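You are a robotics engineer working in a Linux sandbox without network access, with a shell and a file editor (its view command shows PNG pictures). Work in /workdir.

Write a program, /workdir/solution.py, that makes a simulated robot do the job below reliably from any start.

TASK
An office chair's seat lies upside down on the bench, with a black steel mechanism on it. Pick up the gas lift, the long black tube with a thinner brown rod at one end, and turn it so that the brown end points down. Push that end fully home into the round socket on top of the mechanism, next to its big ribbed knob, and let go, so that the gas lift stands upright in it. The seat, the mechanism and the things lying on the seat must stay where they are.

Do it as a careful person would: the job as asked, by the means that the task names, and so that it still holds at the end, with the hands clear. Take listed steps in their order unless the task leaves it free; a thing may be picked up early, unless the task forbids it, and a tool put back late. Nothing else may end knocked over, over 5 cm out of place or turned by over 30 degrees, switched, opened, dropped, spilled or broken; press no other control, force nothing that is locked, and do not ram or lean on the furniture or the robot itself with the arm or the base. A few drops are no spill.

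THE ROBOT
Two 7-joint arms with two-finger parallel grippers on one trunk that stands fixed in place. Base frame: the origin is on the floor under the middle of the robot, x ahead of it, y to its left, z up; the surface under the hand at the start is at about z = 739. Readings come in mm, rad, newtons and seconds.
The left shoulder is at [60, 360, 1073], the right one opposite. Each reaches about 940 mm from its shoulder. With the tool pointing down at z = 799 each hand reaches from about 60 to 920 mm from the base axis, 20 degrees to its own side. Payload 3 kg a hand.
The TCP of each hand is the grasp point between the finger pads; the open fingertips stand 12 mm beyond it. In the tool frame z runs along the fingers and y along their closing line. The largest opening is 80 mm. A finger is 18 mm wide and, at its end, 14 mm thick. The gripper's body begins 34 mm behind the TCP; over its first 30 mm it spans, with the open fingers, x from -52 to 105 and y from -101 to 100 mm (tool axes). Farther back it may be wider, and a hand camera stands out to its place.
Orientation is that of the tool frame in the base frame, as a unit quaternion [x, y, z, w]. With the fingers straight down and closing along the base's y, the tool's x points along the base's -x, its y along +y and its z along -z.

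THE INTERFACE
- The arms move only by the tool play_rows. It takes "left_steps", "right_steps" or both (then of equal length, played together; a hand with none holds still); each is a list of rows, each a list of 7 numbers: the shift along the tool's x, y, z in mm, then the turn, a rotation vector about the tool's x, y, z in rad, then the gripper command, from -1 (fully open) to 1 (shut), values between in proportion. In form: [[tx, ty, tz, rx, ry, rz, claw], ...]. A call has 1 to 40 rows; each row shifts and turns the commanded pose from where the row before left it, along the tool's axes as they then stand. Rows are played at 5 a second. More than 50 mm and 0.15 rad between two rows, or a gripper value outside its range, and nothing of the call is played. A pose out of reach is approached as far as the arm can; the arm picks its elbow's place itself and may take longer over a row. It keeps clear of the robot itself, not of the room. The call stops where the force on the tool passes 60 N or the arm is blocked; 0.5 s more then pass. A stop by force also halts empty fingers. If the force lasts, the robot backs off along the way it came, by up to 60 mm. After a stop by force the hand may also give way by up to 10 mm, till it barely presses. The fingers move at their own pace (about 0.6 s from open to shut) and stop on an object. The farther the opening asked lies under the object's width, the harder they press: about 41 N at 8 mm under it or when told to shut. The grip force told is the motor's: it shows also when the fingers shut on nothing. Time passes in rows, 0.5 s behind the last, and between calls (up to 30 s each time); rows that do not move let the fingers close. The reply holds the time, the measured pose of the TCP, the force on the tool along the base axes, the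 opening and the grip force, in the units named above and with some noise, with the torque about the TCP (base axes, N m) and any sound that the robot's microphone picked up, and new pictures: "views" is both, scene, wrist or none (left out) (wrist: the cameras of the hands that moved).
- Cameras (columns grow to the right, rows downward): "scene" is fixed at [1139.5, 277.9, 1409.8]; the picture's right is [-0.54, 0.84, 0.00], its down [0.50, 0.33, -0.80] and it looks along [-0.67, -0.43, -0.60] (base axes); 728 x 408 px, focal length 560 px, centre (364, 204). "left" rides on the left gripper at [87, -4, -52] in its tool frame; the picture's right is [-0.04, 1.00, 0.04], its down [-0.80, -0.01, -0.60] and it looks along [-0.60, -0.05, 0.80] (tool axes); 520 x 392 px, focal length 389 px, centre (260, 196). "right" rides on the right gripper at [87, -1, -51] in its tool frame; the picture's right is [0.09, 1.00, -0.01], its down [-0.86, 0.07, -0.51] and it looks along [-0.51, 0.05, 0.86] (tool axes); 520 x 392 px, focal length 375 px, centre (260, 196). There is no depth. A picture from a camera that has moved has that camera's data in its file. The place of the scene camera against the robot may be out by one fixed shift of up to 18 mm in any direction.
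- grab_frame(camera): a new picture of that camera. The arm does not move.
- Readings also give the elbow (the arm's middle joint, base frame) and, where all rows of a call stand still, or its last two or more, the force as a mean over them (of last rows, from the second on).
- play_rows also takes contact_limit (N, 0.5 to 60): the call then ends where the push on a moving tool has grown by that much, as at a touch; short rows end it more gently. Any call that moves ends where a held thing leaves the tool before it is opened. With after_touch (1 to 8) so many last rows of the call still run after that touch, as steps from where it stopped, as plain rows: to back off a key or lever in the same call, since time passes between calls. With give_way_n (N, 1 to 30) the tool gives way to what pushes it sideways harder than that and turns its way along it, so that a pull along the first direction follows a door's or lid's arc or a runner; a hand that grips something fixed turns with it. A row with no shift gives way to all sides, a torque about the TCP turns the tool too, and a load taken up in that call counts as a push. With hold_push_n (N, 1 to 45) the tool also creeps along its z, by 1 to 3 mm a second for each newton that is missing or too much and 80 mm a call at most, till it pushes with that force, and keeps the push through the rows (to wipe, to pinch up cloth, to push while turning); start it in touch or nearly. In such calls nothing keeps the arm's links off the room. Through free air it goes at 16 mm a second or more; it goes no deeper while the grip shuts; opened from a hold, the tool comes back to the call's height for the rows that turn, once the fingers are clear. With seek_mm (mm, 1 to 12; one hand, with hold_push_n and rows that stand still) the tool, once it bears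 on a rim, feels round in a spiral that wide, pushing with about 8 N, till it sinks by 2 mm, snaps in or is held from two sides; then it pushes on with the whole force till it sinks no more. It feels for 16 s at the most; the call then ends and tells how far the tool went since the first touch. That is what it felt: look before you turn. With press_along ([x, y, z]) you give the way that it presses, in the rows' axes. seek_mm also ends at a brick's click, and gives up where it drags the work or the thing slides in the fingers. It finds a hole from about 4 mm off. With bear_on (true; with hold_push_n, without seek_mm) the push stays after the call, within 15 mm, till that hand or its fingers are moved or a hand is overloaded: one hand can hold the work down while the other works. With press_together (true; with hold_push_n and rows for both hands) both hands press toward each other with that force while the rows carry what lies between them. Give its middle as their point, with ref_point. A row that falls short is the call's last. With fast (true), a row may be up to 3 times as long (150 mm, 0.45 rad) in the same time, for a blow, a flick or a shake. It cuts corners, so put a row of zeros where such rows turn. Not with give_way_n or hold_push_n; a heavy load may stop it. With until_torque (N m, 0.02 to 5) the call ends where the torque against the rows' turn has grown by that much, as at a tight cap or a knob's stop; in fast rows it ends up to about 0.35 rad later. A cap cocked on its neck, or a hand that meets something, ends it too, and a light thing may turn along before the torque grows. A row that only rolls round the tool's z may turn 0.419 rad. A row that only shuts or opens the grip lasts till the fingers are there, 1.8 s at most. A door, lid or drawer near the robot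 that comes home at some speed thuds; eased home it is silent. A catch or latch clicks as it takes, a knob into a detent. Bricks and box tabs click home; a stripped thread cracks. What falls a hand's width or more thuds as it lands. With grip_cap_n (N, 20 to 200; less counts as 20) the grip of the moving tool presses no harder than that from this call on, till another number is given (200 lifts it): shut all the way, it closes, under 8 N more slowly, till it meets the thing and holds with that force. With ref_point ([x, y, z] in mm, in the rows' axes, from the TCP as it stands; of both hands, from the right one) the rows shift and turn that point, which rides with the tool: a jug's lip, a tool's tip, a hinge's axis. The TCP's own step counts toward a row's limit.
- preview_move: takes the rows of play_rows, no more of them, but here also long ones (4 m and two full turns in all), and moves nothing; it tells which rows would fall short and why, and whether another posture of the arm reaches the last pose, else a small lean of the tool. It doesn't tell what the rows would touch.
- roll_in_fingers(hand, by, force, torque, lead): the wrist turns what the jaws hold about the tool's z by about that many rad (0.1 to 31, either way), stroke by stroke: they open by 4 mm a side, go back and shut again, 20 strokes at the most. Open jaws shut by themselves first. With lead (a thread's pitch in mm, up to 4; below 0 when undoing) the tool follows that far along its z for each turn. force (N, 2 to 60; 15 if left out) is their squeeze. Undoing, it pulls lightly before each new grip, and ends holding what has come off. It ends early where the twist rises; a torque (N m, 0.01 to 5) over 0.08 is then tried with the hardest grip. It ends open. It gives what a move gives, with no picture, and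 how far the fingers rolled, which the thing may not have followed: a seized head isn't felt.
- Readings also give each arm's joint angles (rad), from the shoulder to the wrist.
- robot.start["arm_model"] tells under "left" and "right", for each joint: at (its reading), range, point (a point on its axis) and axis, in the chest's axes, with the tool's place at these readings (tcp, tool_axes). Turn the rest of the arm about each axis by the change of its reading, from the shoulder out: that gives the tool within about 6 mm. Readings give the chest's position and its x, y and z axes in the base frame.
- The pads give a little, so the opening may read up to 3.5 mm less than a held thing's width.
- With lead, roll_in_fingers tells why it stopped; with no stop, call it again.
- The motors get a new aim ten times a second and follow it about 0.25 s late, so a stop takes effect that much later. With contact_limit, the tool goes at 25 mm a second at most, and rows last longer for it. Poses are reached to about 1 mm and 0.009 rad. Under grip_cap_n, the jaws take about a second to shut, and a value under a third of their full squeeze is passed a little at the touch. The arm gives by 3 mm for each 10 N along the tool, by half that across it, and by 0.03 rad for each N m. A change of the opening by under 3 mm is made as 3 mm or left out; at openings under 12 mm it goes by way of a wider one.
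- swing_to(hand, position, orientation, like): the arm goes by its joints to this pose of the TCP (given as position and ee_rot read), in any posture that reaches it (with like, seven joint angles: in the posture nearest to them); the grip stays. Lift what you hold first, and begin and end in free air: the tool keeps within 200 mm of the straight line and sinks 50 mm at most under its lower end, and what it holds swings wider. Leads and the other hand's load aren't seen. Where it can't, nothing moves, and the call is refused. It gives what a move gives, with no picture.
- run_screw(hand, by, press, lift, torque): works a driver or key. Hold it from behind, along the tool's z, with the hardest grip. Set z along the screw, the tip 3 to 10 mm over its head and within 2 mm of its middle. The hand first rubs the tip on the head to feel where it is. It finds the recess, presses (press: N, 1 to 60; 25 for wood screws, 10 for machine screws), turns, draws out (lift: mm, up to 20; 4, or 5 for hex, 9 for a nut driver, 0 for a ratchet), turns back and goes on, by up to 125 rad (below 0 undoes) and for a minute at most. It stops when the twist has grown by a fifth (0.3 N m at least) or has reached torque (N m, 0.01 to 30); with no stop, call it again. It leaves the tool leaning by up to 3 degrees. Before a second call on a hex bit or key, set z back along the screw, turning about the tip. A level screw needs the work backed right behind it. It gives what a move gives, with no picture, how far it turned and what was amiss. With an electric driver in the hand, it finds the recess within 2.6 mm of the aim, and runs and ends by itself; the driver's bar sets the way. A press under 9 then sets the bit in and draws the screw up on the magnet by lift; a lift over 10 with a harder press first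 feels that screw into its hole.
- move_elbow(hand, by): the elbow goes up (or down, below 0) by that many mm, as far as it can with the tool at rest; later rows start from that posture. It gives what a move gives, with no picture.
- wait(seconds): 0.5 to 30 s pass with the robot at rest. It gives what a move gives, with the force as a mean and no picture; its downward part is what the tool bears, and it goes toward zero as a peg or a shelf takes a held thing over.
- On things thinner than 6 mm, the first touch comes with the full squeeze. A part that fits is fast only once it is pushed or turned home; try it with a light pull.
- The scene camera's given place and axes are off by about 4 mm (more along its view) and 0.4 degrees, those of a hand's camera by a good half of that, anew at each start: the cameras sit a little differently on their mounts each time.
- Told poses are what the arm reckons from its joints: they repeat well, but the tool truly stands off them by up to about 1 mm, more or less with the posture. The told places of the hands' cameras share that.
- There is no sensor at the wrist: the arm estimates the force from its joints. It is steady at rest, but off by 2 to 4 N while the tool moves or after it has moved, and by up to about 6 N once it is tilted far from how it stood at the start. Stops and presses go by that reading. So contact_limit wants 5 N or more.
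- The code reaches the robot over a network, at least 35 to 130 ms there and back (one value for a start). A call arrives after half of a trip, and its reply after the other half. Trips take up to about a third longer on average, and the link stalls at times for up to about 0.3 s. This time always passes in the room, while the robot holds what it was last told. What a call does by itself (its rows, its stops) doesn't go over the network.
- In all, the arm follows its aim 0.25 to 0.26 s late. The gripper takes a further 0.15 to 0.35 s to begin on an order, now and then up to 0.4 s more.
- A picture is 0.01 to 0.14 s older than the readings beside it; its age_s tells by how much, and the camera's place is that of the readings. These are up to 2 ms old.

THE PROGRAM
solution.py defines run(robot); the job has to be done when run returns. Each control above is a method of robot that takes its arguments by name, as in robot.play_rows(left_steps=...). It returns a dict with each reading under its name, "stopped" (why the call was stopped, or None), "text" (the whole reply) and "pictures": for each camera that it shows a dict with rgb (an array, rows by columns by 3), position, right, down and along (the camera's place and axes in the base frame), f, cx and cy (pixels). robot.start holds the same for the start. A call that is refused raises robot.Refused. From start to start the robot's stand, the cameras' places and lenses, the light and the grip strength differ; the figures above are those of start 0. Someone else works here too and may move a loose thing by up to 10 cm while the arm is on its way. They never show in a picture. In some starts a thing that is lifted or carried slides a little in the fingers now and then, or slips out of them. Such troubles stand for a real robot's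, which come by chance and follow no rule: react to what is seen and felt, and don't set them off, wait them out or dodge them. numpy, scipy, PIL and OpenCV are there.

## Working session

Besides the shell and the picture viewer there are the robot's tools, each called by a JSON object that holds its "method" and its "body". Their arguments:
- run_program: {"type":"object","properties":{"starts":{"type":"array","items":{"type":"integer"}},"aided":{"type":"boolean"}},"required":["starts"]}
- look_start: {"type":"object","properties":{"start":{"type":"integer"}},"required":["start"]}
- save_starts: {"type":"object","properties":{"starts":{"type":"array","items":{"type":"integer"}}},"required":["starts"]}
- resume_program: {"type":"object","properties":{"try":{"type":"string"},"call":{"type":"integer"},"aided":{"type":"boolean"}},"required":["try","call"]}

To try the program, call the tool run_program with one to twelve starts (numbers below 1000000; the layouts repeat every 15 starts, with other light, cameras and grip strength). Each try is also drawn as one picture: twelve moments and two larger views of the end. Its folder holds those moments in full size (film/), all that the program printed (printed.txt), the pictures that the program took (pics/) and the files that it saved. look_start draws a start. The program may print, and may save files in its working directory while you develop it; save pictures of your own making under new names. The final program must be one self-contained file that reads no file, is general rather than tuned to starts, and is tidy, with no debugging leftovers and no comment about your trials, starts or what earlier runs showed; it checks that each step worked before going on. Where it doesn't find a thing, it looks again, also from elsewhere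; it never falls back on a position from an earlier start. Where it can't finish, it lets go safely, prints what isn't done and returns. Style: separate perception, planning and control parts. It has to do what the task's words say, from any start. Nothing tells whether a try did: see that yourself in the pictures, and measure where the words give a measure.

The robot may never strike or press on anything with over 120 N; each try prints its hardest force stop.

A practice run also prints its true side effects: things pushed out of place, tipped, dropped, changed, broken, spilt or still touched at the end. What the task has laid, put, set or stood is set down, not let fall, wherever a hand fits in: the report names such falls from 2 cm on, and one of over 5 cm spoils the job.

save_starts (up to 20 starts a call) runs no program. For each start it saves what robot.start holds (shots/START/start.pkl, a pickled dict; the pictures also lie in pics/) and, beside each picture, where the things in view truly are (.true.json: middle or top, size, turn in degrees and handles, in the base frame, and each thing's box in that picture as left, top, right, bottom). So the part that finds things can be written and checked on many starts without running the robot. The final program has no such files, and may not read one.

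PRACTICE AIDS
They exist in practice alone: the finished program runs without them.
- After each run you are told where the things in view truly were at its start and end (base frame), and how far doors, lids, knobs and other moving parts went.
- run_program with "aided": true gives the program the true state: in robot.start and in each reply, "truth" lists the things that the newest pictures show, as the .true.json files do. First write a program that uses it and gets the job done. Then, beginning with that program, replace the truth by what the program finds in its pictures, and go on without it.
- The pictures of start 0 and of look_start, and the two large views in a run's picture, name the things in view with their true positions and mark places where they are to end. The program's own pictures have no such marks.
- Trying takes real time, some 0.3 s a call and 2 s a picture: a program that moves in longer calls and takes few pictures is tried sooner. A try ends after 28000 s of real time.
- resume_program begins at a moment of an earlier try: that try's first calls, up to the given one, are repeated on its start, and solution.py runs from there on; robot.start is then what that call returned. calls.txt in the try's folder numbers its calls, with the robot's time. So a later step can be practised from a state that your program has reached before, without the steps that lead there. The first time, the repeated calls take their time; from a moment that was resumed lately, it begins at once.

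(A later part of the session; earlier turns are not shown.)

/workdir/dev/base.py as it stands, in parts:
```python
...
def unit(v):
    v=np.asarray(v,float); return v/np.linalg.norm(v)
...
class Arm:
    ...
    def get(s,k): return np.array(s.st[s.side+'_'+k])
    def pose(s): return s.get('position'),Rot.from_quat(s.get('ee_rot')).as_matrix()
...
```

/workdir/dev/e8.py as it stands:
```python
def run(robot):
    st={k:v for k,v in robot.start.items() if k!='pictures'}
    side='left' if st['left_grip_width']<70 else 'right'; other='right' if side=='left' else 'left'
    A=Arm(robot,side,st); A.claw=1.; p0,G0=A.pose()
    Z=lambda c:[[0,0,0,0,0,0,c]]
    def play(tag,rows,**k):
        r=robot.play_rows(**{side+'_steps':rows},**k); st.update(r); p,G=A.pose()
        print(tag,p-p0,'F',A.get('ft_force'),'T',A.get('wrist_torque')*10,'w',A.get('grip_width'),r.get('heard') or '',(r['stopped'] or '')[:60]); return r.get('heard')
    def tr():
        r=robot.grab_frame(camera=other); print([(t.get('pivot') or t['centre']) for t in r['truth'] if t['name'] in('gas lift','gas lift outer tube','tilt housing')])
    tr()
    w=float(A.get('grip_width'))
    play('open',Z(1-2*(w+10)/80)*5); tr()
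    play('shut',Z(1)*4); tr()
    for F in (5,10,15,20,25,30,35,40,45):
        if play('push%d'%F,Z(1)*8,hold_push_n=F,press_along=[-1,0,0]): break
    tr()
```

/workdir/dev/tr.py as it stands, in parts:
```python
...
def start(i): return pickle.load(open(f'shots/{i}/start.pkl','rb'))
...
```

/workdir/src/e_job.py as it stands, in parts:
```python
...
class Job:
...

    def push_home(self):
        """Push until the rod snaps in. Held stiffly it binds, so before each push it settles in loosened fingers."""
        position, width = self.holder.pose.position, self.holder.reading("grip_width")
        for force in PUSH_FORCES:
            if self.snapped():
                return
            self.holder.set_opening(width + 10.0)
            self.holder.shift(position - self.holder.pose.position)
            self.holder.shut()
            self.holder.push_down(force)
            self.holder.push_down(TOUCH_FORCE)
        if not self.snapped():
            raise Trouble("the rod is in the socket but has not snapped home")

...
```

{"method": "run_program", "body": {"starts": [0,1,2,3,4,5,6,7], "aided": true}}

```text
start 0: the program ran to its end; ended at 310 s after 282 calls; force stops 0; side effects: none; picture: runs/021_start0/film.png
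truly, at the start (base frame, mm): tilt housing middle [739.0, 71.0, 852.0], turned to -0.0 degrees (shut 0.0, open 10.0); gas lift outer tube middle [777.0, -290.0, 1028.0], slid to -0.0 (shut 0.0, open 106.0); tilt tension knob middle [693.0, 76.0, 908.0], turned to 0.0 degrees (shut 0.0, open 720.0); seat height lever middle [755.0, -154.0, 867.0], turned to -0.0 degrees (shut 0.0, open 9.0); gas lift middle [777.0, -290.0, 835.0], turned -98.0 degrees; machine screw middle [634.0, 29.0, 830.0], turned -97.0 degrees; long cross-head screwdriver middle [616.0, -30.0, 832.0], turned -21.0 degrees; machine screw middle [744.0, 160.0, 824.0], turned 73.0 degrees; oil can middle [551.0, -596.0, 838.0], turned 106.0 degrees; chair tilt mechanism middle [760.0, 68.0, 840.0], turned -97.0 degrees; chair seat middle [754.0, 68.0, 785.0], turned -97.0 degrees; sponge middle [730.0, -544.0, 757.0]
truly, at the end (base frame, mm): tilt housing middle [739.0, 71.0, 852.0], turned to -0.0 degrees (shut 0.0, open 10.0); gas lift outer tube middle [785.0, 65.0, 1154.0], slid to -0.0 (shut 0.0, open 106.0); gas lift middle [785.0, 65.0, 962.0], turned -37.0 degrees; tilt tension knob middle [693.0, 76.0, 908.0], turned to 0.0 degrees (shut 0.0, open 720.0); seat height lever middle [755.0, -154.0, 867.0], turned to -0.0 degrees (shut 0.0, open 9.0); machine screw middle [744.0, 160.0, 824.0], turned 73.0 degrees; long cross-head screwdriver middle [616.0, -30.0, 832.0], turned -21.0 degrees; chair tilt mechanism middle [760.0, 68.0, 840.0], turned -97.0 degrees; machine screw middle [634.0, 29.0, 830.0], turned -97.0 degrees; chair seat middle [754.0, 68.0, 785.0], turned -97.0 degrees
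truly, parts that move: tilt housing turns from 0 (shut) to 10 (open) degrees: -0 at the start, -0 to -0 on the way, -0 at the end; gas lift outer tube slides from 0 (shut) to 106 (open) mm: -0 at the start, -0 to -0 on the way, -0 at the end; tilt tension knob turns from 0 (shut) to 720 (open) degrees: 0 at the start, 0 to 0 on the way, 0 at the end; seat height lever turns from 0 (shut) to 9 (open) degrees: -0 at the start, -0 to -0 on the way, -0 at the end
Setback: the gas lift is no longer where it was seen.
Setback: the gas lift is no longer where it was seen.
Setback: the gas lift is no longer where it was seen.
Setback: the gas lift is no longer where it was seen.
Setback: the gas lift is no longer where it was seen.
Setback: the gas lift is no longer where it was seen.
Done: the gas lift stands in the socket, pushed home.

start 1: the program ran to its end; ended at 247 s after 213 calls; force stops 0; side effects: none; picture: runs/021_start1/film.png
truly, at the start (base frame, mm): tilt housing middle [742.0, 202.0, 778.0], turned to -0.0 degrees (shut 0.0, open 10.0); tilt tension knob middle [700.0, 202.0, 830.0], turned to 0.0 degrees (shut 0.0, open 720.0); machine screw middle [736.0, 283.0, 753.0], turned 80.0 degrees; machine screw middle [652.0, 152.0, 759.0], turned -90.0 degrees; chair tilt mechanism middle [761.0, 202.0, 768.0], turned -90.0 degrees; long cross-head screwdriver middle [642.0, 97.0, 761.0], turned -14.0 degrees; chair seat middle [756.0, 202.0, 718.0], turned -90.0 degrees; gas lift outer tube middle [553.0, -125.0, 700.0], slid to -0.0 (shut 0.0, open 97.0); seat height lever middle [782.0, 1.0, 793.0], turned to -0.0 degrees (shut 0.0, open 9.0); gas lift middle [727.0, -108.0, 700.0], turned -84.0 degrees
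truly, at the end (base frame, mm): tilt housing middle [742.0, 202.0, 778.0], turned to -0.0 degrees (shut 0.0, open 10.0); gas lift outer tube middle [555.0, -119.0, 700.0], slid to -0.0 (shut 0.0, open 97.0); gas lift middle [729.0, -100.0, 700.0], turned -84.0 degrees; seat height lever middle [782.0, 1.0, 793.0], turned to -0.0 degrees (shut 0.0, open 9.0); long cross-head screwdriver middle [642.0, 97.0, 761.0], turned -14.0 degrees; machine screw middle [652.0, 152.0, 759.0], turned -90.0 degrees; tilt tension knob middle [700.0, 202.0, 830.0], turned to 0.0 degrees (shut 0.0, open 720.0); sponge middle [817.0, -423.0, 692.0]; chair tilt mechanism middle [761.0, 202.0, 768.0], turned -90.0 degrees; chair seat middle [756.0, 202.0, 718.0], turned -90.0 degrees; scrubbing brush middle [729.0, -536.0, 717.0], turned -50.0 degrees
truly, parts that move: tilt housing turns from 0 (shut) to 10 (open) degrees: -0 at the start, -0 to -0 on the way, -0 at the end; tilt tension knob turns from 0 (shut) to 720 (open) degrees: 0 at the start, 0 to 0 on the way, 0 at the end; gas lift outer tube slides from 0 (shut) to 97 (open) mm: -0 at the start, -0 to -0 on the way, -0 at the end; seat height lever turns from 0 (shut) to 9 (open) degrees: -0 at the start, -0 to -0 on the way, -0 at the end
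Setback: the fingers met something on their way round the tube.
Setback: the fingers met something on their way round the tube.
Setback: the fingers met something on their way round the tube.
Setback: the fingers met something on their way round the tube.
Setback: the fingers met something on their way round the tube.
Setback: the fingers met something on their way round the tube.
Setback: the fingers met something on their way round the tube.
Not done: the gas lift is not home in the socket.

start 2: the program ran to its end; ended at 90 s after 69 calls; force stops 0; side effects: none; picture: runs/021_start2/film.png
truly, at the start (base frame, mm): tilt housing middle [757.0, 146.0, 758.0], turned to -0.0 degrees (shut 0.0, open 10.0); tilt tension knob middle [716.0, 146.0, 808.0], turned to 0.0 degrees (shut 0.0, open 720.0); gas lift outer tube middle [566.0, -151.0, 683.0], slid to -0.0 (shut 0.0, open 93.0); gas lift middle [735.0, -163.0, 683.0], turned -94.0 degrees; machine screw middle [669.0, 99.0, 739.0], turned -91.0 degrees; seat height lever middle [791.0, -50.0, 772.0], turned to -0.0 degrees (shut 0.0, open 9.0); machine screw middle [753.0, 224.0, 734.0], turned 79.0 degrees; long cross-head screwdriver middle [658.0, 46.0, 741.0], turned -15.0 degrees; chair tilt mechanism middle [776.0, 145.0, 748.0], turned -91.0 degrees; chair seat middle [771.0, 145.0, 700.0], turned -91.0 degrees; sponge middle [827.0, -390.0, 674.0]; scrubbing brush middle [755.0, -515.0, 702.0], turned -88.0 degrees
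truly, at the end (base frame, mm): tilt housing middle [757.0, 146.0, 758.0], turned to -0.0 degrees (shut 0.0, open 10.0); gas lift outer tube middle [798.0, 145.0, 1025.0], slid to -0.0 (shut 0.0, open 93.0); gas lift middle [798.0, 145.0, 855.0], turned -169.0 degrees; seat height lever middle [792.0, -50.0, 772.0], turned to -0.0 degrees (shut 0.0, open 9.0); tilt tension knob middle [716.0, 146.0, 808.0], turned to 0.0 degrees (shut 0.0, open 720.0); long cross-head screwdriver middle [658.0, 46.0, 740.0], turned -17.0 degrees; machine screw middle [669.0, 99.0, 739.0], turned -91.0 degrees; chair tilt mechanism middle [776.0, 145.0, 748.0], turned -91.0 degrees; chair seat middle [771.0, 145.0, 700.0], turned -91.0 degrees; machine screw middle [753.0, 224.0, 734.0], turned 79.0 degrees
truly, parts that move: tilt housing turns from 0 (shut) to 10 (open) degrees: -0 at the start, -0 to -0 on the way, -0 at the end; tilt tension knob turns from 0 (shut) to 720 (open) degrees: 0 at the start, 0 to 0 on the way, 0 at the end; gas lift outer tube slides from 0 (shut) to 93 (open) mm: -0 at the start, -0 to -0 on the way, -0 at the end; seat height lever turns from 0 (shut) to 9 (open) degrees: -0 at the start, -0 to -0 on the way, -0 at the end
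Done: the gas lift stands in the socket, pushed home.

start 3: the program ran to its end; ended at 414 s after 438 calls; force stops 0; side effects: none; picture: runs/021_start3/film.png
truly, at the start (base frame, mm): tilt housing middle [730.0, 104.0, 867.0], turned to -0.0 degrees (shut 0.0, open 10.0); gas lift outer tube middle [759.0, -257.0, 1045.0], slid to -0.0 (shut 0.0, open 107.0); lid middle [746.0, -433.0, 979.0], turned 3.0 degrees; seat height lever middle [751.0, -123.0, 883.0], turned to -0.0 degrees (shut 0.0, open 9.0); gas lift middle [759.0, -257.0, 850.0], turned -95.0 degrees; tilt tension knob middle [683.0, 108.0, 924.0], turned to 0.0 degrees (shut 0.0, open 720.0); oil can middle [545.0, -406.0, 853.0], turned 104.0 degrees; long cross-head screwdriver middle [607.0, -1.0, 847.0], turned -20.0 degrees; machine screw middle [733.0, 194.0, 839.0], turned 74.0 degrees; water bottle middle [746.0, -433.0, 868.0], turned 3.0 degrees; chair tilt mechanism middle [751.0, 101.0, 855.0], turned -96.0 degrees; machine screw middle [624.0, 59.0, 845.0], turned -96.0 degrees; chair seat middle [745.0, 101.0, 800.0], turned -96.0 degrees
truly, at the end (base frame, mm): tilt housing middle [730.0, 104.0, 867.0], turned to -0.0 degrees (shut 0.0, open 10.0); lid middle [746.0, -433.0, 979.0], turned 3.0 degrees; gas lift outer tube middle [777.0, 99.0, 1173.0], slid to -0.0 (shut 0.0, open 107.0)
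truly, parts that move: tilt housing turns from 0 (shut) to 10 (open) degrees: -0 at the start, -0 to -0 on the way, -0 at the end; gas lift outer tube slides from 0 (shut) to 107 (open) mm: -0 at the start, -0 to -0 on the way, -0 at the end; seat height lever turns from 0 (shut) to 9 (open) degrees: -0 at the start, -0 to -0 on the way, -0 at the end; tilt tension knob turns from 0 (shut) to 720 (open) degrees: 0 at the start, 0 to 0 on the way, 0 at the end
Setback: the gas lift is not seen standing in the socket.
Setback: the gas lift and the socket were not both found.
Setback: the gas lift and the socket were not both found.
Setback: the gas lift and the socket were not both found.
Setback: the gas lift and the socket were not both found.
Setback: the gas lift and the socket were not both found.
Setback: the gas lift and the socket were not both found.
Not done: the gas lift is not home in the socket.

start 4: the program ran to its end; ended at 123 s after 97 calls; force stops 0; side effects: none; picture: runs/021_start4/film.png
truly, at the start (base frame, mm): tilt housing middle [817.0, 191.0, 740.0], turned to -0.0 degrees (shut 0.0, open 10.0); tilt tension knob middle [776.0, 188.0, 789.0], turned to 0.0 degrees (shut 0.0, open 720.0); gas lift outer tube middle [660.0, -113.0, 665.0], slid to -0.0 (shut 0.0, open 93.0); machine screw middle [805.0, 268.0, 716.0], turned 84.0 degrees; machine screw middle [733.0, 137.0, 721.0], turned -85.0 degrees; chair tilt mechanism middle [835.0, 192.0, 730.0], turned -85.0 degrees; long cross-head screwdriver middle [728.0, 83.0, 723.0], turned -10.0 degrees; seat height lever middle [869.0, 1.0, 753.0], turned to -0.0 degrees (shut 0.0, open 9.0); gas lift middle [828.0, -110.0, 665.0], turned -89.0 degrees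; chair seat middle [830.0, 191.0, 682.0], turned -85.0 degrees; sponge middle [914.0, -286.0, 657.0]
truly, at the end (base frame, mm): tilt housing middle [817.0, 191.0, 740.0], turned to -0.0 degrees (shut 0.0, open 10.0); gas lift outer tube middle [857.0, 194.0, 1005.0], slid to -0.0 (shut 0.0, open 93.0); gas lift middle [857.0, 194.0, 836.0], turned -137.0 degrees; tilt tension knob middle [776.0, 188.0, 789.0], turned to 0.0 degrees (shut 0.0, open 720.0); seat height lever middle [869.0, 1.0, 753.0], turned to -0.0 degrees (shut 0.0, open 9.0); long cross-head screwdriver middle [728.0, 83.0, 723.0], turned -10.0 degrees; chair tilt mechanism middle [835.0, 192.0, 730.0], turned -85.0 degrees; machine screw middle [733.0, 137.0, 721.0], turned -85.0 degrees; chair seat middle [830.0, 191.0, 682.0], turned -85.0 degrees
truly, parts that move: tilt housing turns from 0 (shut) to 10 (open) degrees: -0 at the start, -0 to -0 on the way, -0 at the end; tilt tension knob turns from 0 (shut) to 720 (open) degrees: 0 at the start, 0 to 0 on the way, 0 at the end; gas lift outer tube slides from 0 (shut) to 93 (open) mm: -0 at the start, -0 to -0 on the way, -0 at the end; seat height lever turns from 0 (shut) to 9 (open) degrees: -0 at the start, -0 to -0 on the way, -0 at the end
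Done: the gas lift stands in the socket, pushed home.

start 5: the program ran to its end; ended at 449 s after 412 calls; force stops 0; side effects: none; picture: runs/021_start5/film.png
truly, at the start (base frame, mm): tilt housing middle [692.0, 95.0, 868.0], turned to -0.0 degrees (shut 0.0, open 10.0); gas lift outer tube middle [731.0, -269.0, 1045.0], slid to -0.0 (shut 0.0, open 107.0); tilt tension knob middle [645.0, 101.0, 925.0], turned to 0.0 degrees (shut 0.0, open 720.0); seat height lever middle [708.0, -130.0, 884.0], turned to -0.0 degrees (shut 0.0, open 9.0); gas lift middle [731.0, -269.0, 851.0], turned -92.0 degrees; machine screw middle [697.0, 185.0, 840.0], turned 73.0 degrees; long cross-head screwdriver middle [568.0, -6.0, 849.0], turned -21.0 degrees; machine screw middle [586.0, 53.0, 846.0], turned -97.0 degrees; chair tilt mechanism middle [713.0, 93.0, 856.0], turned -97.0 degrees; chair seat middle [707.0, 93.0, 801.0], turned -97.0 degrees; sponge middle [636.0, -516.0, 772.0]
truly, at the end (base frame, mm): tilt housing middle [690.0, 95.0, 868.0], turned to -0.0 degrees (shut 0.0, open 10.0); gas lift outer tube middle [736.0, 89.0, 1172.0], slid to -0.0 (shut 0.0, open 107.0)
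truly, parts that move: tilt housing turns from 0 (shut) to 10 (open) degrees: -0 at the start, -0 to -0 on the way, -0 at the end; gas lift outer tube slides from 0 (shut) to 107 (open) mm: -0 at the start, -0 to -0 on the way, -0 at the end; tilt tension knob turns from 0 (shut) to 720 (open) degrees: 0 at the start, 0 to 0 on the way, 0 at the end; seat height lever turns from 0 (shut) to 9 (open) degrees: -0 at the start, -0 to -0 on the way, -0 at the end
Setback: the rod is in the socket but has not snapped home.
Setback: the rod is in the socket but has not snapped home.
Setback: the gas lift is not seen standing in the socket.
Setback: the gas lift and the socket were not both found.
Setback: the gas lift and the socket were not both found.
Setback: the gas lift and the socket were not both found.
Setback: the gas lift and the socket were not both found.
Not done: the gas lift is not home in the socket.

start 6: the program ran to its end; ended at 479 s after 315 calls; force stops 0; side effects: none; picture: runs/021_start6/film.png
truly, at the start (base frame, mm): tilt housing middle [681.0, 122.0, 854.0], turned to -0.0 degrees (shut 0.0, open 10.0); gas lift outer tube middle [739.0, -250.0, 1031.0], slid to -0.0 (shut 0.0, open 106.0); tilt tension knob middle [634.0, 125.0, 911.0], turned to 0.0 degrees (shut 0.0, open 720.0); gas lift middle [740.0, -250.0, 838.0], turned -94.0 degrees; seat height lever middle [712.0, -101.0, 870.0], turned to -0.0 degrees (shut 0.0, open 9.0); machine screw middle [578.0, 73.0, 833.0], turned -93.0 degrees; machine screw middle [679.0, 212.0, 827.0], turned 77.0 degrees; chair tilt mechanism middle [702.0, 121.0, 843.0], turned -93.0 degrees; long cross-head screwdriver middle [564.0, 13.0, 835.0], turned -17.0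 degrees; chair seat middle [696.0, 121.0, 788.0], turned -93.0 degrees; sponge middle [698.0, -460.0, 759.0]
truly, at the end (base frame, mm): tilt housing middle [681.0, 123.0, 854.0], turned to -0.0 degrees (shut 0.0, open 10.0); gas lift outer tube middle [727.0, 121.0, 1157.0], slid to -0.0 (shut 0.0, open 106.0); gas lift middle [727.0, 121.0, 963.0], turned -63.0 degrees; seat height lever middle [712.0, -101.0, 870.0], turned to -0.0 degrees (shut 0.0, open 9.0); tilt tension knob middle [634.0, 125.0, 911.0], turned to 0.0 degrees (shut 0.0, open 720.0); long cross-head screwdriver middle [564.0, 13.0, 835.0], turned -17.0 degrees
truly, parts that move: tilt housing turns from 0 (shut) to 10 (open) degrees: -0 at the start, -0 to -0 on the way, -0 at the end; gas lift outer tube slides from 0 (shut) to 106 (open) mm: -0 at the start, -0 to -0 on the way, -0 at the end; tilt tension knob turns from 0 (shut) to 720 (open) degrees: 0 at the start, 0 to 0 on the way, 0 at the end; seat height lever turns from 0 (shut) to 9 (open) degrees: -0 at the start, -0 to -0 on the way, -0 at the end
Setback: the gas lift slipped out of the fingers.
Setback: the rod is in the socket but has not snapped home.
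Setback: the rod is in the socket but has not snapped home.
Setback: the rod is in the socket but has not snapped home.
Setback: the rod is in the socket but has not snapped home.
Setback: the rod is in the socket but has not snapped home.
Setback: the rod is in the socket but has not snapped home.
Not done: the gas lift is not home in the socket.

start 7: the program ran to its end; ended at 73 s after 59 calls; force stops 0; side effects: none; picture: runs/021_start7/film.png
truly, at the start (base frame, mm): tilt housing middle [673.0, 187.0, 866.0], turned to -0.0 degrees (shut 0.0, open 10.0); gas lift outer tube middle [762.0, -163.0, 1043.0], slid to -0.0 (shut 0.0, open 107.0); tilt tension knob middle [625.0, 186.0, 923.0], turned to 0.0 degrees (shut 0.0, open 720.0); machine screw middle [663.0, 277.0, 838.0], turned 82.0 degrees; seat height lever middle [723.0, -34.0, 881.0], turned to -0.0 degrees (shut 0.0, open 9.0); long cross-head screwdriver middle [565.0, 67.0, 846.0], turned -12.0 degrees; chair tilt mechanism middle [694.0, 188.0, 854.0], turned -88.0 degrees; machine screw middle [574.0, 129.0, 844.0], turned -88.0 degrees; gas lift middle [762.0, -163.0, 849.0], turned -88.0 degrees; oil can middle [613.0, -317.0, 852.0], turned 95.0 degrees; chair seat middle [688.0, 187.0, 799.0], turned -88.0 degrees
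truly, at the end (base frame, mm): tilt housing middle [672.0, 187.0, 866.0], turned to -0.0 degrees (shut 0.0, open 10.0); gas lift outer tube middle [719.0, 189.0, 1171.0], slid to -0.0 (shut 0.0, open 107.0); gas lift middle [719.0, 189.0, 977.0], turned -60.0 degrees; tilt tension knob middle [625.0, 185.0, 923.0], turned to 0.0 degrees (shut 0.0, open 720.0); machine screw middle [663.0, 277.0, 838.0], turned 82.0 degrees; chair tilt mechanism middle [694.0, 188.0, 854.0], turned -88.0 degrees; seat height lever middle [723.0, -34.0, 881.0], turned to -0.0 degrees (shut 0.0, open 9.0); long cross-head screwdriver middle [565.0, 67.0, 846.0], turned -11.0 degrees; chair seat middle [688.0, 187.0, 799.0], turned -88.0 degrees; machine screw middle [574.0, 129.0, 844.0], turned -88.0 degrees
truly, parts that move: tilt housing turns from 0 (shut) to 10 (open) degrees: -0 at the start, -0 to -0 on the way, -0 at the end; gas lift outer tube slides from 0 (shut) to 107 (open) mm: -0 at the start, -0 to -0 on the way, -0 at the end; tilt tension knob turns from 0 (shut) to 720 (open) degrees: 0 at the start, 0 to 0 on the way, 0 at the end; seat height lever turns from 0 (shut) to 9 (open) degrees: -0 at the start, -0 to -0 on the way, -0 at the end
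Done: the gas lift stands in the socket, pushed home.
```

```bash
cd /workdir && S(){ grep -E "$2" runs/$1/log.txt | sed -e 's/ q \[[^]]*\]//' -e 's/  */ /g' -e 's/play_ //' | cut -c1-${3:-200}; }; echo S0; S 021_start0 'follow|find_gas' 170 | head -22; echo S1; S 021_start1 'take|follow|find_gas' 230 | head -22
```

```text
S0
 >> find_gas_lift lift [ 771.99 -288.44 745.4 ] ax [ 0.92 0.04 57.29] k 1.030 err tip [-5.01 1.56 5.9 ] s260 [-0.72 1.73 -2.21] k 0.971
 >> follow_gas_lift lift [ 775.57 -289.73 746.44] ax [ 0.53 0.2 57.3 ] k 1.029 err tip [-1.43 0.27 6.94] s260 [ 1.04 1.19 -1.4 ] k 0.970
 >> follow_gas_lift None
 >> find_gas_lift lift [ 772.02 -287.96 746.31] ax [ 0.23 -0.03 57.3 ] k 1.033 err tip [-4.98 2.04 6.81] s260 [-3.92 1.89 -0.57] k 0.973
 >> follow_gas_lift lift [ 776.43 -289.59 747.52] ax [ 0.16 -0.14 57.3 ] k 1.031 err tip [-0.57 0.41 8.02] s260 [ 0.18 -0.25 0.25] k 0.972
 >> follow_gas_lift None
 >> find_gas_lift lift [ 771.78 -288. 746.14] ax [ 0.53 -0.03 57.3 ] k 1.029 err tip [-5.22 2. 6.64] s260 [-2.74 1.88 -1.64] k 0.970
 >> follow_gas_lift lift [ 775.63 -289.46 747.22] ax [ 0.37 -0.04 57.3 ] k 1.028 err tip [-1.37 0.54 7.72] s260 [ 0.35 0.36 -0.83] k 0.969
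 >> follow_gas_lift None
 >> find_gas_lift lift [ 771.56 -287.96 745.99] ax [ 0.9 -0.05 57.29] k 1.029 err tip [-5.44 2.04 6.49] s260 [-1.23 1.83 -1.93] k 0.970
 >> follow_gas_lift lift [ 775.51 -289.86 746.91] ax [ 0.52 0.14 57.3 ] k 1.028 err tip [-1.49 0.14 7.41] s260 [ 0.94 0.78 -1.13] k 0.969
 >> follow_gas_lift None
 >> find_gas_lift lift [ 771.79 -287.51 746.68] ax [ 0.23 -0.09 57.3 ] k 1.034 err tip [-5.21 2.49 7.18] s260 [-4.14 2.07 0.13] k 0.974
 >> follow_gas_lift lift [ 776.64 -289.51 748. ] ax [ 0.02 -0.09 57.3 ] k 1.033 err tip [-0.36 0.49 8.5 ] s260 [-0.25 0.06 1.12] k 0.973
 >> follow_gas_lift lift [ 777.29 -289.4 748.26] ax [ 0.1 -0.18 57.3 ] k 1.032 err tip [0.29 0.6 8.76] s260 [ 0.78 -0.23 1.17] k 0.972
 >> follow_gas_lift lift [ 779.1 -290.72 748.26] ax [-0.11 -0.02 57.3 ] k 1.032 err tip [ 2.1 -0.72 8.76] s260 [ 1.6 -0.82 1.17] k 0.972
 >> follow_gas_lift lift [602.73 1.66 977.14] ax [-0.02 -0.59 57.3 ] k 1.034 err tip [3.23 3.16 5.64] s260 [ 1.72 -1.03 -1.52] k 0.974
 >> follow_gas_lift lift [603.37 2.2 977.77] ax [-0.06 -0.63 57.3 ] k 1.035 err tip [3.87 3.69 6.26] s260 [ 2.16 -0.72 -0.43] k 0.976
 >> follow_gas_lift None
 >> follow_gas_lift lift [603.91 1.21 976.12] ax [-0.33 -0.6 57.3 ] k 1.033 err tip [2.91 2.21 5.62] s260 [ 1.36 -0.6 -1.64] k 0.974
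 >> follow_gas_lift lift [604.5 1.06 977.04] ax [-0.44 -0.59 57.3 ] k 1.034 err tip [3.5 2.06 6.54] s260 [ 1.45 -0.71 -0.5 ] k 0.975
 >> follow_gas_lift None
S1
 >> find_gas_lift lift [813.84 -98.64 701.42] ax [-57.04 -5.41 -0.1 ] k 0.979 err tip [0.25 0.9 1.42] s260 [-3.06 1.29 0.98] k 1.013
25 t 24.4 take<pick r [ 624.3 -158.3 929.2] F [-1.2 -0.6 -0.3] w 71.1 
26 t 25.5 take<pick r [ 624.4 -155.9 918.2] F [-0.1 -1.4 1.3] w 71.1 
 >> follow_gas_lift lift [813.81 -97.73 700.99] ax [-57.02 -5.66 -0.02] k 0.978 err tip [0.22 1.81 0.99] s260 [-2.76 1.14 0.9 ] k 1.012
28 t 26.8 take<pick r [ 623.3 -139.5 830.1] F [-1. -0.2 -1.3] w 71.1 
 >> follow_gas_lift lift [814.02 -97.63 700.76] ax [-57.03 -5.58 -0.03] k 0.977 err tip [0.43 1.91 0.76] s260 [-2.25 1.62 0.65] k 1.011
30 t 28.2 take<pick r [ 622.6 -128. 765.8] F [-0.8 -0.5 0.5] w 71.1 
 >> follow_gas_lift lift [814.04 -97.52 700.09] ax [-57.02 -5.68 0. ] k 0.976 err tip [0.45 2.02 0.09] s260 [-1.86 1.32 0.09] k 1.009
32 t 31.8 take<pick r {'contact_limit': 8.0} [ 621.1 -115.4 701.4] F [-1.1 -0.1 0.3] w 71.1 
33 t 33.4 take<pick r [ 621.3 -116. 701.5] F [-0.2 -1. 1.1] w 47.1 
48 t 51.1 take<pass_over l [ 605.7 214.6 1286.6] F [ 1. 0.3 -0.4] w 80.2 
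49 t 55.9 take<pass_over l [ 603.9 202. 1173.9] F [ 1.1 -0.4 -3.3] w 80.2 SHORT
 >> follow_gas_lift lift [599.57 -2.27 903.06] ax [-0.3 0.29 57.3 ] k 0.973 err tip [-1.93 -2.76 1.05] s260 [-1.8 -0.05 2.59] k 1.006
51 t 56.9 take<pass_over l [ 602.9 198.6 1174.9] F [ 1.4 -0.2 -2.4] w 80.2 SHORT
 >> follow_gas_lift lift [599.23 -1.89 903.71] ax [-0.32 0.09 57.3 ] k 0.970 err tip [-2.26 -2.39 1.71] s260 [-2.24 -0.54 2.71] k 1.004
53 t 57.9 take<pass_over l [ 601.7 186.3 1174.1] F [ 1.5 -0.7 -2.2] w 80.2 SHORT
 >> follow_gas_lift lift [599.52 -1.15 904.03] ax [-0.44 -0.13 57.3 ] k 0.970 err tip [-0.48 -1.64 2.03] s260 [-2.42 -0.77 2.81] k 1.003
55 t 59.6 take<pass_over l {'contact_limit': 8.0} [ 600.6 164.6 1173.9] F [ 1.2 0. -2.7] w 80.2 SHORT
72 t 77.7 take<pass_over l [ 604.6 216.4 1286.5] F [ 1.6 1.4 -0.9] w 80.2 
73 t 82.5 take<pass_over l [ 602.3 202. 1174.7] F [ 1.6 0.9 -1.9] w 80.2 SHORT
 >> follow_gas_lift lift [598.24 -1.91 903.6 ] ax [-0.05 0.29 57.3 ] k 0.972 err tip [-1.76 -1.91 2.6 ] s260 [-1.96 -0.62 3.93] k 1.005
75 t 83.4 take<pass_over l [ 601.6 198.9 1174.4] F [ 1.2 0.6 -2.6] w 80.2 SHORT
```

```bash
cd /workdir && for s in 0 2 3 4 5 6 7; do echo == $s; grep -E "contact_limit.*|hold_push_n': [2-4]|snap|check_gas|TROUBLE" runs/021_start$s/log.txt | grep -v "take<\|no longer\|both found" | sed -e 's/ q \[[^]]*\]//' -e 's/  */ /g' -e 's/play_ //' -e "s/'hold_push_n': //" -e "s/'contact_limit': //" -e 's/ t [0-9.]*//' -e 's/push_home//' | cut -c1-150 | head -16; done
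```

```text
== 0
257 lower_into_socket l {8.0} [ 784.6 66.8 1146.1] F [2.4 3.2 2.4] w 52.0 stopped in row 13 (left hand): the force on the tool changed by as much as w
261  l {20.0} [ 783.6 66.8 1146.4] F [-0.3 3.7 20.4] w 52.0 
268  l {26.0} [ 783.2 66.8 1146.9] F [-1.2 4.1 25.6] w 52.0 
275  l {32.0} [ 784.3 67.3 1147.5] F [ 3.2 3. 31.9] w 52.0 snap 
 >> check_gas_lift lift [785. 68.84 876.24] ax [-0.54 -1.06 57.29] k 1.036 err tip [0. 3.84 9.74] s260 [-2.51 -1.13 3.03] k 0.976
== 2
50 lower_into_socket r {8.0} [796.9 138.8 967.6] F [-0.5 -0.8 -4.7] w 45.8 stopped in row 13 (right hand): the force on the tool changed by as much as
55  r {20.0} [797.9 138.7 967.8] F [-3.8 -0.6 19.2] w 45.8 
62  r {26.0} [797.6 139.3 968.8] F [-1.2 -0.8 26.1] w 45.8 snap 
 >> check_gas_lift lift [795.73 140.36 777.54] ax [-0.54 1. 57.29] k 0.946 err tip [-2.27 -4.64 6.54] s260 [-4.59 -0.33 9.88] k 1.014
== 3
50 lower_into_socket r {8.0} [ 776.4 93.7 1220. ] F [ 2.2 3.6 -1.6] w 52.7 stopped in row 13 (right hand): the force on the tool changed by as much as
54  r {20.0} [ 774.7 93.1 1220. ] F [ 2.4 3.8 19.1] w 52.7 
60  r {26.0} [ 776.2 94.1 1220.5] F [ 5. 4.2 25.1] w 52.6 snap 
 >> check_gas_lift lift [776.26 96.14 894.2 ] ax [-0.21 1.09 57.29] k 1.048 err tip [-0.74 -2.86 12.7 ] s260 [-1.76 2.31 6.23] k 0.977
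!! TROUBLE the gas lift is not seen standing in the socket
== 4
77 lower_into_socket l {8.0} [857.4 193.1 995.4] F [2.7 1.5 5.7] w 45.4 
83  l {20.0} [858.5 191.8 995.7] F [ 2.2 1.5 19.2] w 45.5 
90  l {26.0} [858. 192.8 997.1] F [-0.3 3. 25.8] w 45.6 snap 
 >> check_gas_lift lift [858.93 197.67 761.11] ax [-1.29 -0.59 57.28] k 0.941 err tip [1.93 3.67 8.61] s260 [-3.59 1.15 11.99] k 1.014
== 5
49 lower_into_socket r {8.0} [ 739.4 85.9 1222. ] F [ 0.4 0. -5.6] w 52.2 stopped in row 13 (right hand): the force on the tool changed by as much as 
53  r {20.0} [ 737.5 86.7 1222. ] F [-1. -0.5 19.9] w 52.5 
60  r {26.0} [ 736.8 86.4 1221.8] F [-1.2 -0.4 26.1] w 52.5 
67  r {32.0} [ 734.9 86.6 1222.2] F [-1.9 -1.5 31.3] w 52.5 
74  r {38.0} [ 735.8 87.3 1222.2] F [-3.7 -1.6 37.9] w 52.5 
81  r {45.0} [ 735.3 87.2 1221.9] F [-3.4 -1.5 45. ] w 52.5 
!! TROUBLE the rod is in the socket but has not snapped home
91  r {20.0} [ 738.1 86.7 1221.9] F [-1.4 -1. 21.2] w 52.5 
98  r {26.0} [ 736.1 87.5 1221.7] F [-1.7 -0.2 25.5] w 52.5 
105  r {32.0} [ 735.4 87.8 1221.6] F [-1.8 -0.7 32.6] w 52.5 
111  r {38.0} [ 734.9 88. 1222. ] F [-2.8 -0.7 38. ] w 52.2 
117  r {45.0} [ 734.4 87.7 1221.4] F [-2.7 -0.8 45.5] w 52.2 
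!! TROUBLE the rod is in the socket but has not snapped home
127  r {20.0} [ 736.9 88.1 1222.7] F [-0.1 0.3 20.4] w 52.2 
134  r {26.0} [ 735.2 88.6 1221.8] F [-1.5 -0.5 27.1] w 52.2 
141  r {32.0} [ 735.6 87.7 1221.2] F [-1.8 -0.1 31.8] w 52.2 
== 6
!! TROUBLE the gas lift slipped out of the fingers
95 lower_into_socket r {8.0} [ 724.6 118.7 1241.3] F [ 0.8 -1.8 -3. ] w 51.2 stopped in row 13 (right hand): the force on the tool changed by as much 
99  r {20.0} [ 723.8 117.6 1241.7] F [ 0. -2.8 19.5] w 51.1 
106  r {26.0} [ 723.1 117.9 1241.9] F [ 0.8 -2.9 25.8] w 50.9 
113  r {32.0} [ 722.5 118. 1242.1] F [ 1.7 -1.9 32.1] w 50.9 
120  r {38.0} [ 721.5 117.7 1241.3] F [ 0.7 -1.8 38.4] w 51.0 
127  r {45.0} [ 721.6 117.8 1241.6] F [-0.9 -2.2 44.9] w 51.0 
!! TROUBLE the rod is in the socket but has not snapped home
137  r {20.0} [ 722.8 118. 1241.4] F [-1. -0.8 19.7] w 51.0 
144  r {26.0} [ 722.4 118.8 1241.3] F [-0.3 -1.8 25. ] w 51.0 
151  r {32.0} [ 721.5 118.7 1241.8] F [ 0.3 -1.1 32.2] w 51.0 
158  r {38.0} [ 721. 117.4 1242. ] F [-0.1 -0.8 37.9] w 50.9 
164  r {45.0} [ 720.3 118. 1241.8] F [-0.1 -2.3 44.6] w 50.9 
!! TROUBLE the rod is in the socket but has not snapped home
174  r {20.0} [ 722.3 118.3 1242.2] F [ 1.3 -1.6 19.7] w 50.9 
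181  r {26.0} [ 721.7 118.9 1242.8] F [ 0.2 -2.3 25.9] w 50.8 
== 7
48 lower_into_socket r {8.0} [ 717.8 188. 1241.2] F [ 1.1 2.7 -2.8] w 52.5 stopped in row 13 (right hand): the force on the tool changed by as much as
51  r [ 718.2 187.5 1242.8] F [5.7 4.5 3.8] w 52.5 snap 
52  r {20.0} [ 718. 187.4 1242.8] F [11.2 7.7 20.5] w 52.5 
 >> check_gas_lift lift [721.18 186.55 892.18] ax [-0.82 1.1 57.28] k 1.043 err tip [ 2.18 -2.45 11.68] s260 [-1.72 2.76 3.96] k 0.973
```

```bash
cd /workdir && S(){ grep -E "$2" runs/$1/log.txt | sed -e 's/ q \[[^]]*\]//' -e 's/  */ /g' -e 's/play_ //' | cut -c1-${3:-200}; }; S 021_start6 'locate_tog|^(8[0-9]|9[0-9]|10[0-6]) t' 260; echo; S 021_start5 'locate_tog|^(4[89]|5[0-4]|1[45][0-9]) t' 260; sed -n 93,97p runs/021_start6/calls.txt; grep -E "^(4[1-9]) " runs/021_start1/log.txt | cut -c1-330; cat dev/base.py dev/e8.py > solution.py
```

```text
80 t 92.1 raise_upright r [ 737.1 -207.6 1306. ] F [-0.5 -1.1 -7.8] w 51.2 
82 t 95.3 bring_to_socket r [ 724.5 119.8 1309.2] F [-1.1 -1.8 -8.9] w 51.2 
84 t 97.5 watch<line_up l [ 580.1 236.7 1127.9] F [ 0.2 1.4 -0.9] w 80.0 
86 t 100.0 watch<line_up l [ 721. 306.8 1126.6] F [ 1.1 0.6 -0.8] w 80.0 
 >> locate_together sock [725.45 121.42 898.61] k 1.055 err [ 0.45 1.42 -2.45] k 0.989 | lift [718.62 125.57 934.13] ax [ 1.05 -0.36 57.29] k 1.041 err tip [-0.89 0.07 -3.88] s260 [ -0.23 -0.19 -10.52] k 0.976
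88 t 101.5 line_up<lower_into_socket r [ 724.5 117.9 1302.2] F [-0.1 1.9 -7.8] w 51.2 
90 t 104.0 watch<line_up l [ 579.9 237.8 1127.7] F [ 0.3 1. -0.7] w 80.0 
 >> locate_together sock [725.8 120.57 897.56] k 1.064 err [ 0.8 0.57 -3.5 ] k 0.997 | lift [724.72 120.21 925.99] ax [ 0.14 0.34 57.3 ] k 1.041 err tip [-0.28 -0.29 -4.01] s260 [ 0.37 -0.14 -10.61] k 0.976
92 t 105.2 line_up<lower_into_socket r [ 725.1 118.3 1301.3] F [-0.3 2. -7.6] w 51.2 
93 t 106.2 line_up<lower_into_socket r [ 726. 118.8 1301.6] F [-0.5 1.8 -7.3] w 51.2 
94 t 107.2 line_up<lower_into_socket r [ 725.1 119.1 1301.5] F [-0.4 1.8 -7.6] w 51.2 
95 t 110.8 lower_into_socket r {'contact_limit': 8.0} [ 724.6 118.7 1241.3] F [ 0.8 -1.8 -3. ] w 51.2 stopped in row 13 (right hand): the force on the tool changed by as much as was asked; the commanded pose now lies on the row's line, as far along as the tool
96 t 112.8 push_home r [ 724.7 118.6 1241.4] F [ 0.9 -2.1 2.1] w 61.2 
97 t 113.8 push_home r [ 724.7 118.6 1241.3] F [ 1. -2.1 2. ] w 61.2 
98 t 115.3 push_home r [ 724.7 118.6 1241.7] F [-0.3 -2.1 1.8] w 51.1 
99 t 117.9 push_home r {'hold_push_n': 20.0} [ 723.8 117.6 1241.7] F [ 0. -2.8 19.5] w 51.1 
100 t 120.5 push_home r {'hold_push_n': 8.0} [ 724.2 118.5 1241.8] F [-0.1 -2.3 7.8] w 51.1 
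101 t 122.3 push_home r [ 724.4 118.3 1241.8] F [ 0.1 -1.9 1.9] w 61.1 
102 t 123.3 push_home r [ 724.8 119.4 1236.6] F [ 0.9 -1.9 1.7] w 61.2 
103 t 124.2 push_home r [ 724.6 118.2 1241.4] F [ 0.2 -1.5 -0.1] w 61.1 
104 t 125.4 push_home r [ 724.8 119. 1241.8] F [ 0.3 -2. 0.7] w 61.2 
105 t 127.4 push_home r [ 724.7 118.8 1242.1] F [ 0.4 -1.8 3. ] w 50.9 
106 t 130.0 push_home r {'hold_push_n': 26.0} [ 723.1 117.9 1241.9] F [ 0.8 -2.9 25.8] w 50.9 

 >> locate_together sock [735.86 89.51 919.66] k 1.058 err [-0.14 -0.49 4.6 ] k 0.992 | lift [729.56 91.13 989.97] ax [ 0.89 -0.25 57.29] k 1.032 err tip [-2.45 -1.36 2.95] s260 [-1.12 1.78 -6.12] k 0.967
 >> locate_together sock [735.84 89.21 919.22] k 1.079 err [-0.16 -0.79 4.17] k 1.012 | lift [733.25 90.69 953.29] ax [ 0.53 -0.43 57.3 ] k 1.036 err tip [-2.75 -0.3 8.28] s260 [-0.24 0.53 0.2 ] k 0.971
48 t 53.0 line_up<lower_into_socket r [ 739.1 85.8 1277.5] F [ 0.6 -0.9 -9.7] w 52.2 
49 t 56.3 lower_into_socket r {'contact_limit': 8.0} [ 739.4 85.9 1222. ] F [ 0.4 0. -5.6] w 52.2 stopped in row 13 (right hand): the force on the tool changed by as much as was asked; the commanded pose now lies on the row's line, as far along as the tool got
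50 t 58.3 push_home r [ 739.2 86. 1222.1] F [ 0.1 -0.3 -1.5] w 62.5 
51 t 59.3 push_home r [ 739.2 85.9 1222. ] F [-0.1 -0.3 -1.6] w 62.5 
52 t 60.9 push_home r [ 739.3 85.5 1222.2] F [ 0.1 -0.4 -1.9] w 52.5 
53 t 63.5 push_home r {'hold_push_n': 20.0} [ 737.5 86.7 1222. ] F [-1. -0.5 19.9] w 52.5 
54 t 66.0 push_home r {'hold_push_n': 8.0} [ 738.5 86.9 1222.1] F [ 0.3 -0.2 8.1] w 52.5 
140 t 204.4 push_home r [ 738.3 87. 1221.6] F [ 1.2 0.2 -1.3] w 52.2 
141 t 206.9 push_home r {'hold_push_n': 32.0} [ 735.6 87.7 1221.2] F [-1.8 -0.1 31.8] w 52.2 
142 t 209.5 push_home r {'hold_push_n': 8.0} [ 737.7 87.6 1221.2] F [0.1 0.6 8. ] w 52.2 
143 t 211.5 push_home r [ 737.7 87.3 1221.2] F [ 1.1 0. -1.3] w 62.5 
144 t 212.5 push_home r [ 739.7 87.7 1216.7] F [ 1. 0.3 -0.7] w 62.5 
145 t 213.4 push_home r [ 738.7 87.2 1221.8] F [ 0.8 0.5 -1. ] w 62.5 
146 t 215.0 push_home r [ 738.8 87.6 1222. ] F [ 0.9 0.5 -0.9] w 52.2 
147 t 217.6 push_home r {'hold_push_n': 38.0} [ 735.2 88. 1221.6] F [-3.4 0.3 37.6] w 52.2 
148 t 220.2 push_home r {'hold_push_n': 8.0} [ 738.3 88. 1221.8] F [-0.9 1.5 7.5] w 52.2 
149 t 222.2 push_home r [ 738.2 87.9 1221.7] F [-0.1 0.9 -0.8] w 62.2 
150 t 223.1 push_home r [ 740.2 86.5 1216.9] F [-0.2 -0.1 0. ] w 62.5 
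151 t 224.1 push_home r [ 739.3 87.7 1221.2] F [-0.1 -0.9 -1.1] w 62.5 
152 t 225.1 push_home r [ 738.6 87.1 1222.3] F [ 0. -0.9 -1. ] w 62.5 
153 t 226.6 push_home r [ 738.5 87.2 1222.5] F [-0.2 -0.8 -1.3] w 52.5 
154 t 229.2 push_home r {'hold_push_n': 45.0} [ 735.2 88.2 1220.2] F [ 3.9 0.1 44.9] w 52.5 snap 
155 t 231.8 push_home r {'hold_push_n': 8.0} [ 736.1 88.2 1220. ] F [-4.6 -1.7 7.3] w 52.5 
156 t 233.8 let_go r [ 736.8 88.7 1219.9] F [ 0.9 0.1 -1.7] w 79.9 
157 t 235.9 let_go r [ 729.4 28.7 1214. ] F [ 1.1 0. -1.7] w 79.9 
158 t 237.3 let_go r [ 716.7 -61.2 1213.8] F [ 1.7 0.3 -1.3] w 79.9 
93 106.2 s play_rows
94 107.2 s play_rows
95 110.8 s play_rows
96 112.8 s play_rows
97 113.8 s play_rows
41 t 45.0 pass_over<bring_to_socket play_ r  [ 600.7   -1.7 1095.9] F [  0.3  -1.  -10.1] w 47.1 q [0.18 0.27 0.14 2.05 1.76 1.32 0.79]   
43 t 47.8 pass_over<bring_to_socket play_ l  [ 493.2  186.3 1287.5] F [ 0.5  0.7 -0.1] w 80.2 q [ 0.42 -0.56 -0.11  2.23  0.29  1.   -0.78]   
44   look left #11
46 t 49.8 pass_over<bring_to_socket play_ l  [ 605.8  214.6 1286.7] F [ 0.9  0.3 -0.4] w 80.2 q [ 0.54 -0.08 -0.43  1.7   0.52  1.41 -1.5 ]   
47   look left #12
48 t 51.1 take<pass_over play_ l  [ 605.7  214.6 1286.6] F [ 1.   0.3 -0.4] w 80.2 q [ 0.54 -0.08 -0.43  1.7   0.52  1.41 -1.5 ]   
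49 t 55.9 take<pass_over play_ l  [ 603.9  202.  1173.9] F [ 1.1 -0.4 -3.3] w 80.2 q [ 1.79 -1.72 -1.4   2.34 -0.6   0.44 -3.64]   SHORT
```

{"method": "resume_program", "body": {"try": "runs/021_start6", "call": 95, "aided": true}}

```text
start 6: the program ran to its end; ended at 135 s after 16 calls; force stops 0; side effects: gas tube is still touched; picture: runs/022_start6/film.png
truly, at the start (base frame, mm): tilt housing middle [681.0, 122.0, 854.0], turned to -0.0 degrees (shut 0.0, open 10.0); gas lift outer tube middle [739.0, -250.0, 1031.0], slid to -0.0 (shut 0.0, open 106.0); tilt tension knob middle [634.0, 125.0, 911.0], turned to 0.0 degrees (shut 0.0, open 720.0); gas lift middle [740.0, -250.0, 838.0], turned -94.0 degrees; seat height lever middle [712.0, -101.0, 870.0], turned to -0.0 degrees (shut 0.0, open 9.0); machine screw middle [578.0, 73.0, 833.0], turned -93.0 degrees; machine screw middle [679.0, 212.0, 827.0], turned 77.0 degrees; chair tilt mechanism middle [702.0, 121.0, 843.0], turned -93.0 degrees; long cross-head screwdriver middle [564.0, 13.0, 835.0], turned -17.0 degrees; chair seat middle [696.0, 121.0, 788.0], turned -93.0 degrees; sponge middle [698.0, -460.0, 759.0]
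truly, at the end (base frame, mm): tilt housing middle [681.0, 122.0, 854.0], turned to -0.0 degrees (shut 0.0, open 10.0); gas lift outer tube middle [723.0, 115.0, 1159.0], slid to 0.0 (shut 0.0, open 106.0); gas lift middle [726.0, 119.0, 966.0], turned -63.0 degrees; tilt tension knob middle [634.0, 125.0, 911.0], turned to 0.0 degrees (shut 0.0, open 720.0); machine screw middle [679.0, 212.0, 827.0], turned 77.0 degrees; machine screw middle [578.0, 73.0, 833.0], turned -93.0 degrees; chair tilt mechanism middle [702.0, 121.0, 843.0], turned -93.0 degrees; long cross-head screwdriver middle [564.0, 13.0, 835.0], turned -17.0 degrees; chair seat middle [696.0, 121.0, 788.0], turned -93.0 degrees; seat height lever middle [712.0, -101.0, 870.0], turned to -0.0 degrees (shut 0.0, open 9.0)
truly, parts that move: tilt housing turns from 0 (shut) to 10 (open) degrees: -0 at the start, -0 to -0 on the way, -0 at the end; gas lift outer tube slides from 0 (shut) to 106 (open) mm: -0 at the start, -0 to -0 on the way, 0 at the end; tilt tension knob turns from 0 (shut) to 720 (open) degrees: 0 at the start, 0 to 0 on the way, 0 at the end; seat height lever turns from 0 (shut) to 9 (open) degrees: -0 at the start, -0 to -0 on the way, -0 at the end
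[[725.0, 120.0, 849.0], [726.0, 122.0, 1159.0], [727.0, 121.0, 966.0]]
open [ 0.1 -0.1  0. ] F [ 0.1 -2.   1.8] T [-2.3  2.9  6.4] w 61.2  
[[725.0, 120.0, 849.0], [729.0, 116.0, 1159.0], [728.0, 120.0, 966.0]]
shut [ 0.3 -0.2  0.3] F [ 0.2 -2.2  1.6] T [-2.6  3.5  6.7] w 51.1  
[[725.0, 120.0, 849.0], [725.0, 116.0, 1159.0], [727.0, 120.0, 966.0]]
push5 [ 0.  -0.5  0.3] F [ 0.9 -3.   5.9] T [-4.4  1.5  6.5] w 51.1  
push10 [-0.2 -0.7  0.1] F [ 1.6 -2.8 10.2] T [-3.4  2.8  7.4] w 51.1  
push15 [-0.7 -1.   0.1] F [ 1.3 -3.  14.7] T [-3.7  3.3  6.9] w 51.1  
push20 [-0.9 -1.   0. ] F [ 2.  -3.4 19.8] T [-3.4  3.7  7.7] w 51.1  
push25 [-1.4 -1.2  0.3] F [ 1.7 -4.  25.6] T [-3.4  4.3  7.7] w 51.1  
push30 [-1.5 -1.   0.3] F [ 2.1 -4.1 30.2] T [-3.7  4.4  7.9] w 51.1  
push35 [-1.6 -1.7  0.3] F [ 2.  -3.5 34.2] T [-3.   5.2  8. ] w 51.1  
push40 [-1.9 -1.5  0.3] F [ 2.  -3.6 40.9] T [-4.   5.1  7.9] w 51.1  
push45 [-2.8 -1.9  0.1] F [ 1.5 -3.4 44.3] T [-3.7  4.9  6.9] w 51.1  
[[725.0, 120.0, 849.0], [723.0, 115.0, 1159.0], [726.0, 119.0, 966.0]]
```

```bash
cd /workdir && cat > dev/e0.py <<'EOF'
def setup(robot):
    global A,p0,G0,play,tr,Z,side,w0,h,F_
    st={k:v for k,v in robot.start.items() if k!='pictures'}
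    side='left' if st['left_grip_width']<70 else 'right'; other='right' if side=='left' else 'left'
    A=Arm(robot,side,st); A.claw=1.; p0,G0=A.pose(); w0=float(A.get('grip_width')); F_=open('log.txt','w')
    Z=lambda c=1:[[0,0,0,0,0,0,c]]
    def play(tag,rows,**k):
        r=robot.play_rows(**{side+'_steps':rows},**k); st.update(r); p,G=A.pose()
        print(tag,p-p0,'F',A.get('ft_force'),'T',A.get('wrist_torque')*10,'w',A.get('grip_width'),r.get('heard') or '',(r['stopped'] or '')[:160],file=F_,flush=True)
        if 'seek_mm' in k: print('   ',[l for l in r['text'].split('\n') if 'seek' in l or 'felt' in l or 'touch' in l],file=F_,flush=True)
        return r.get('heard')
    def tr():
        T={t['name']:t for t in robot.grab_frame(camera=other)['truth']}
        P=np.array(T['tilt housing']['pivot']); g=np.array(T['gas lift']['centre']); o=np.array(T['gas lift outer tube']['centre']); k=T['gas lift']['size'][2]/180
        print('   rod',g-P,'tube',o-P,'k %.3f'%k,file=F_,flush=True); return g-unit(o-g)*90*k
    h=p0[2]-tr()[2]
EOF
cat > dev/e9.py <<'EOF'
def run(robot):
    setup(robot)
    for s in (4,8):
        r=play('seek%d'%s,Z()*10,hold_push_n=36,seek_mm=s,press_along=[-1,0,0]); tr()
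        if r: break
        play('unload',Z()*6,hold_push_n=4,press_along=[-1,0,0])
EOF
cat dev/base.py dev/e0.py dev/e9.py > solution.py
```

```text
(no output)
```

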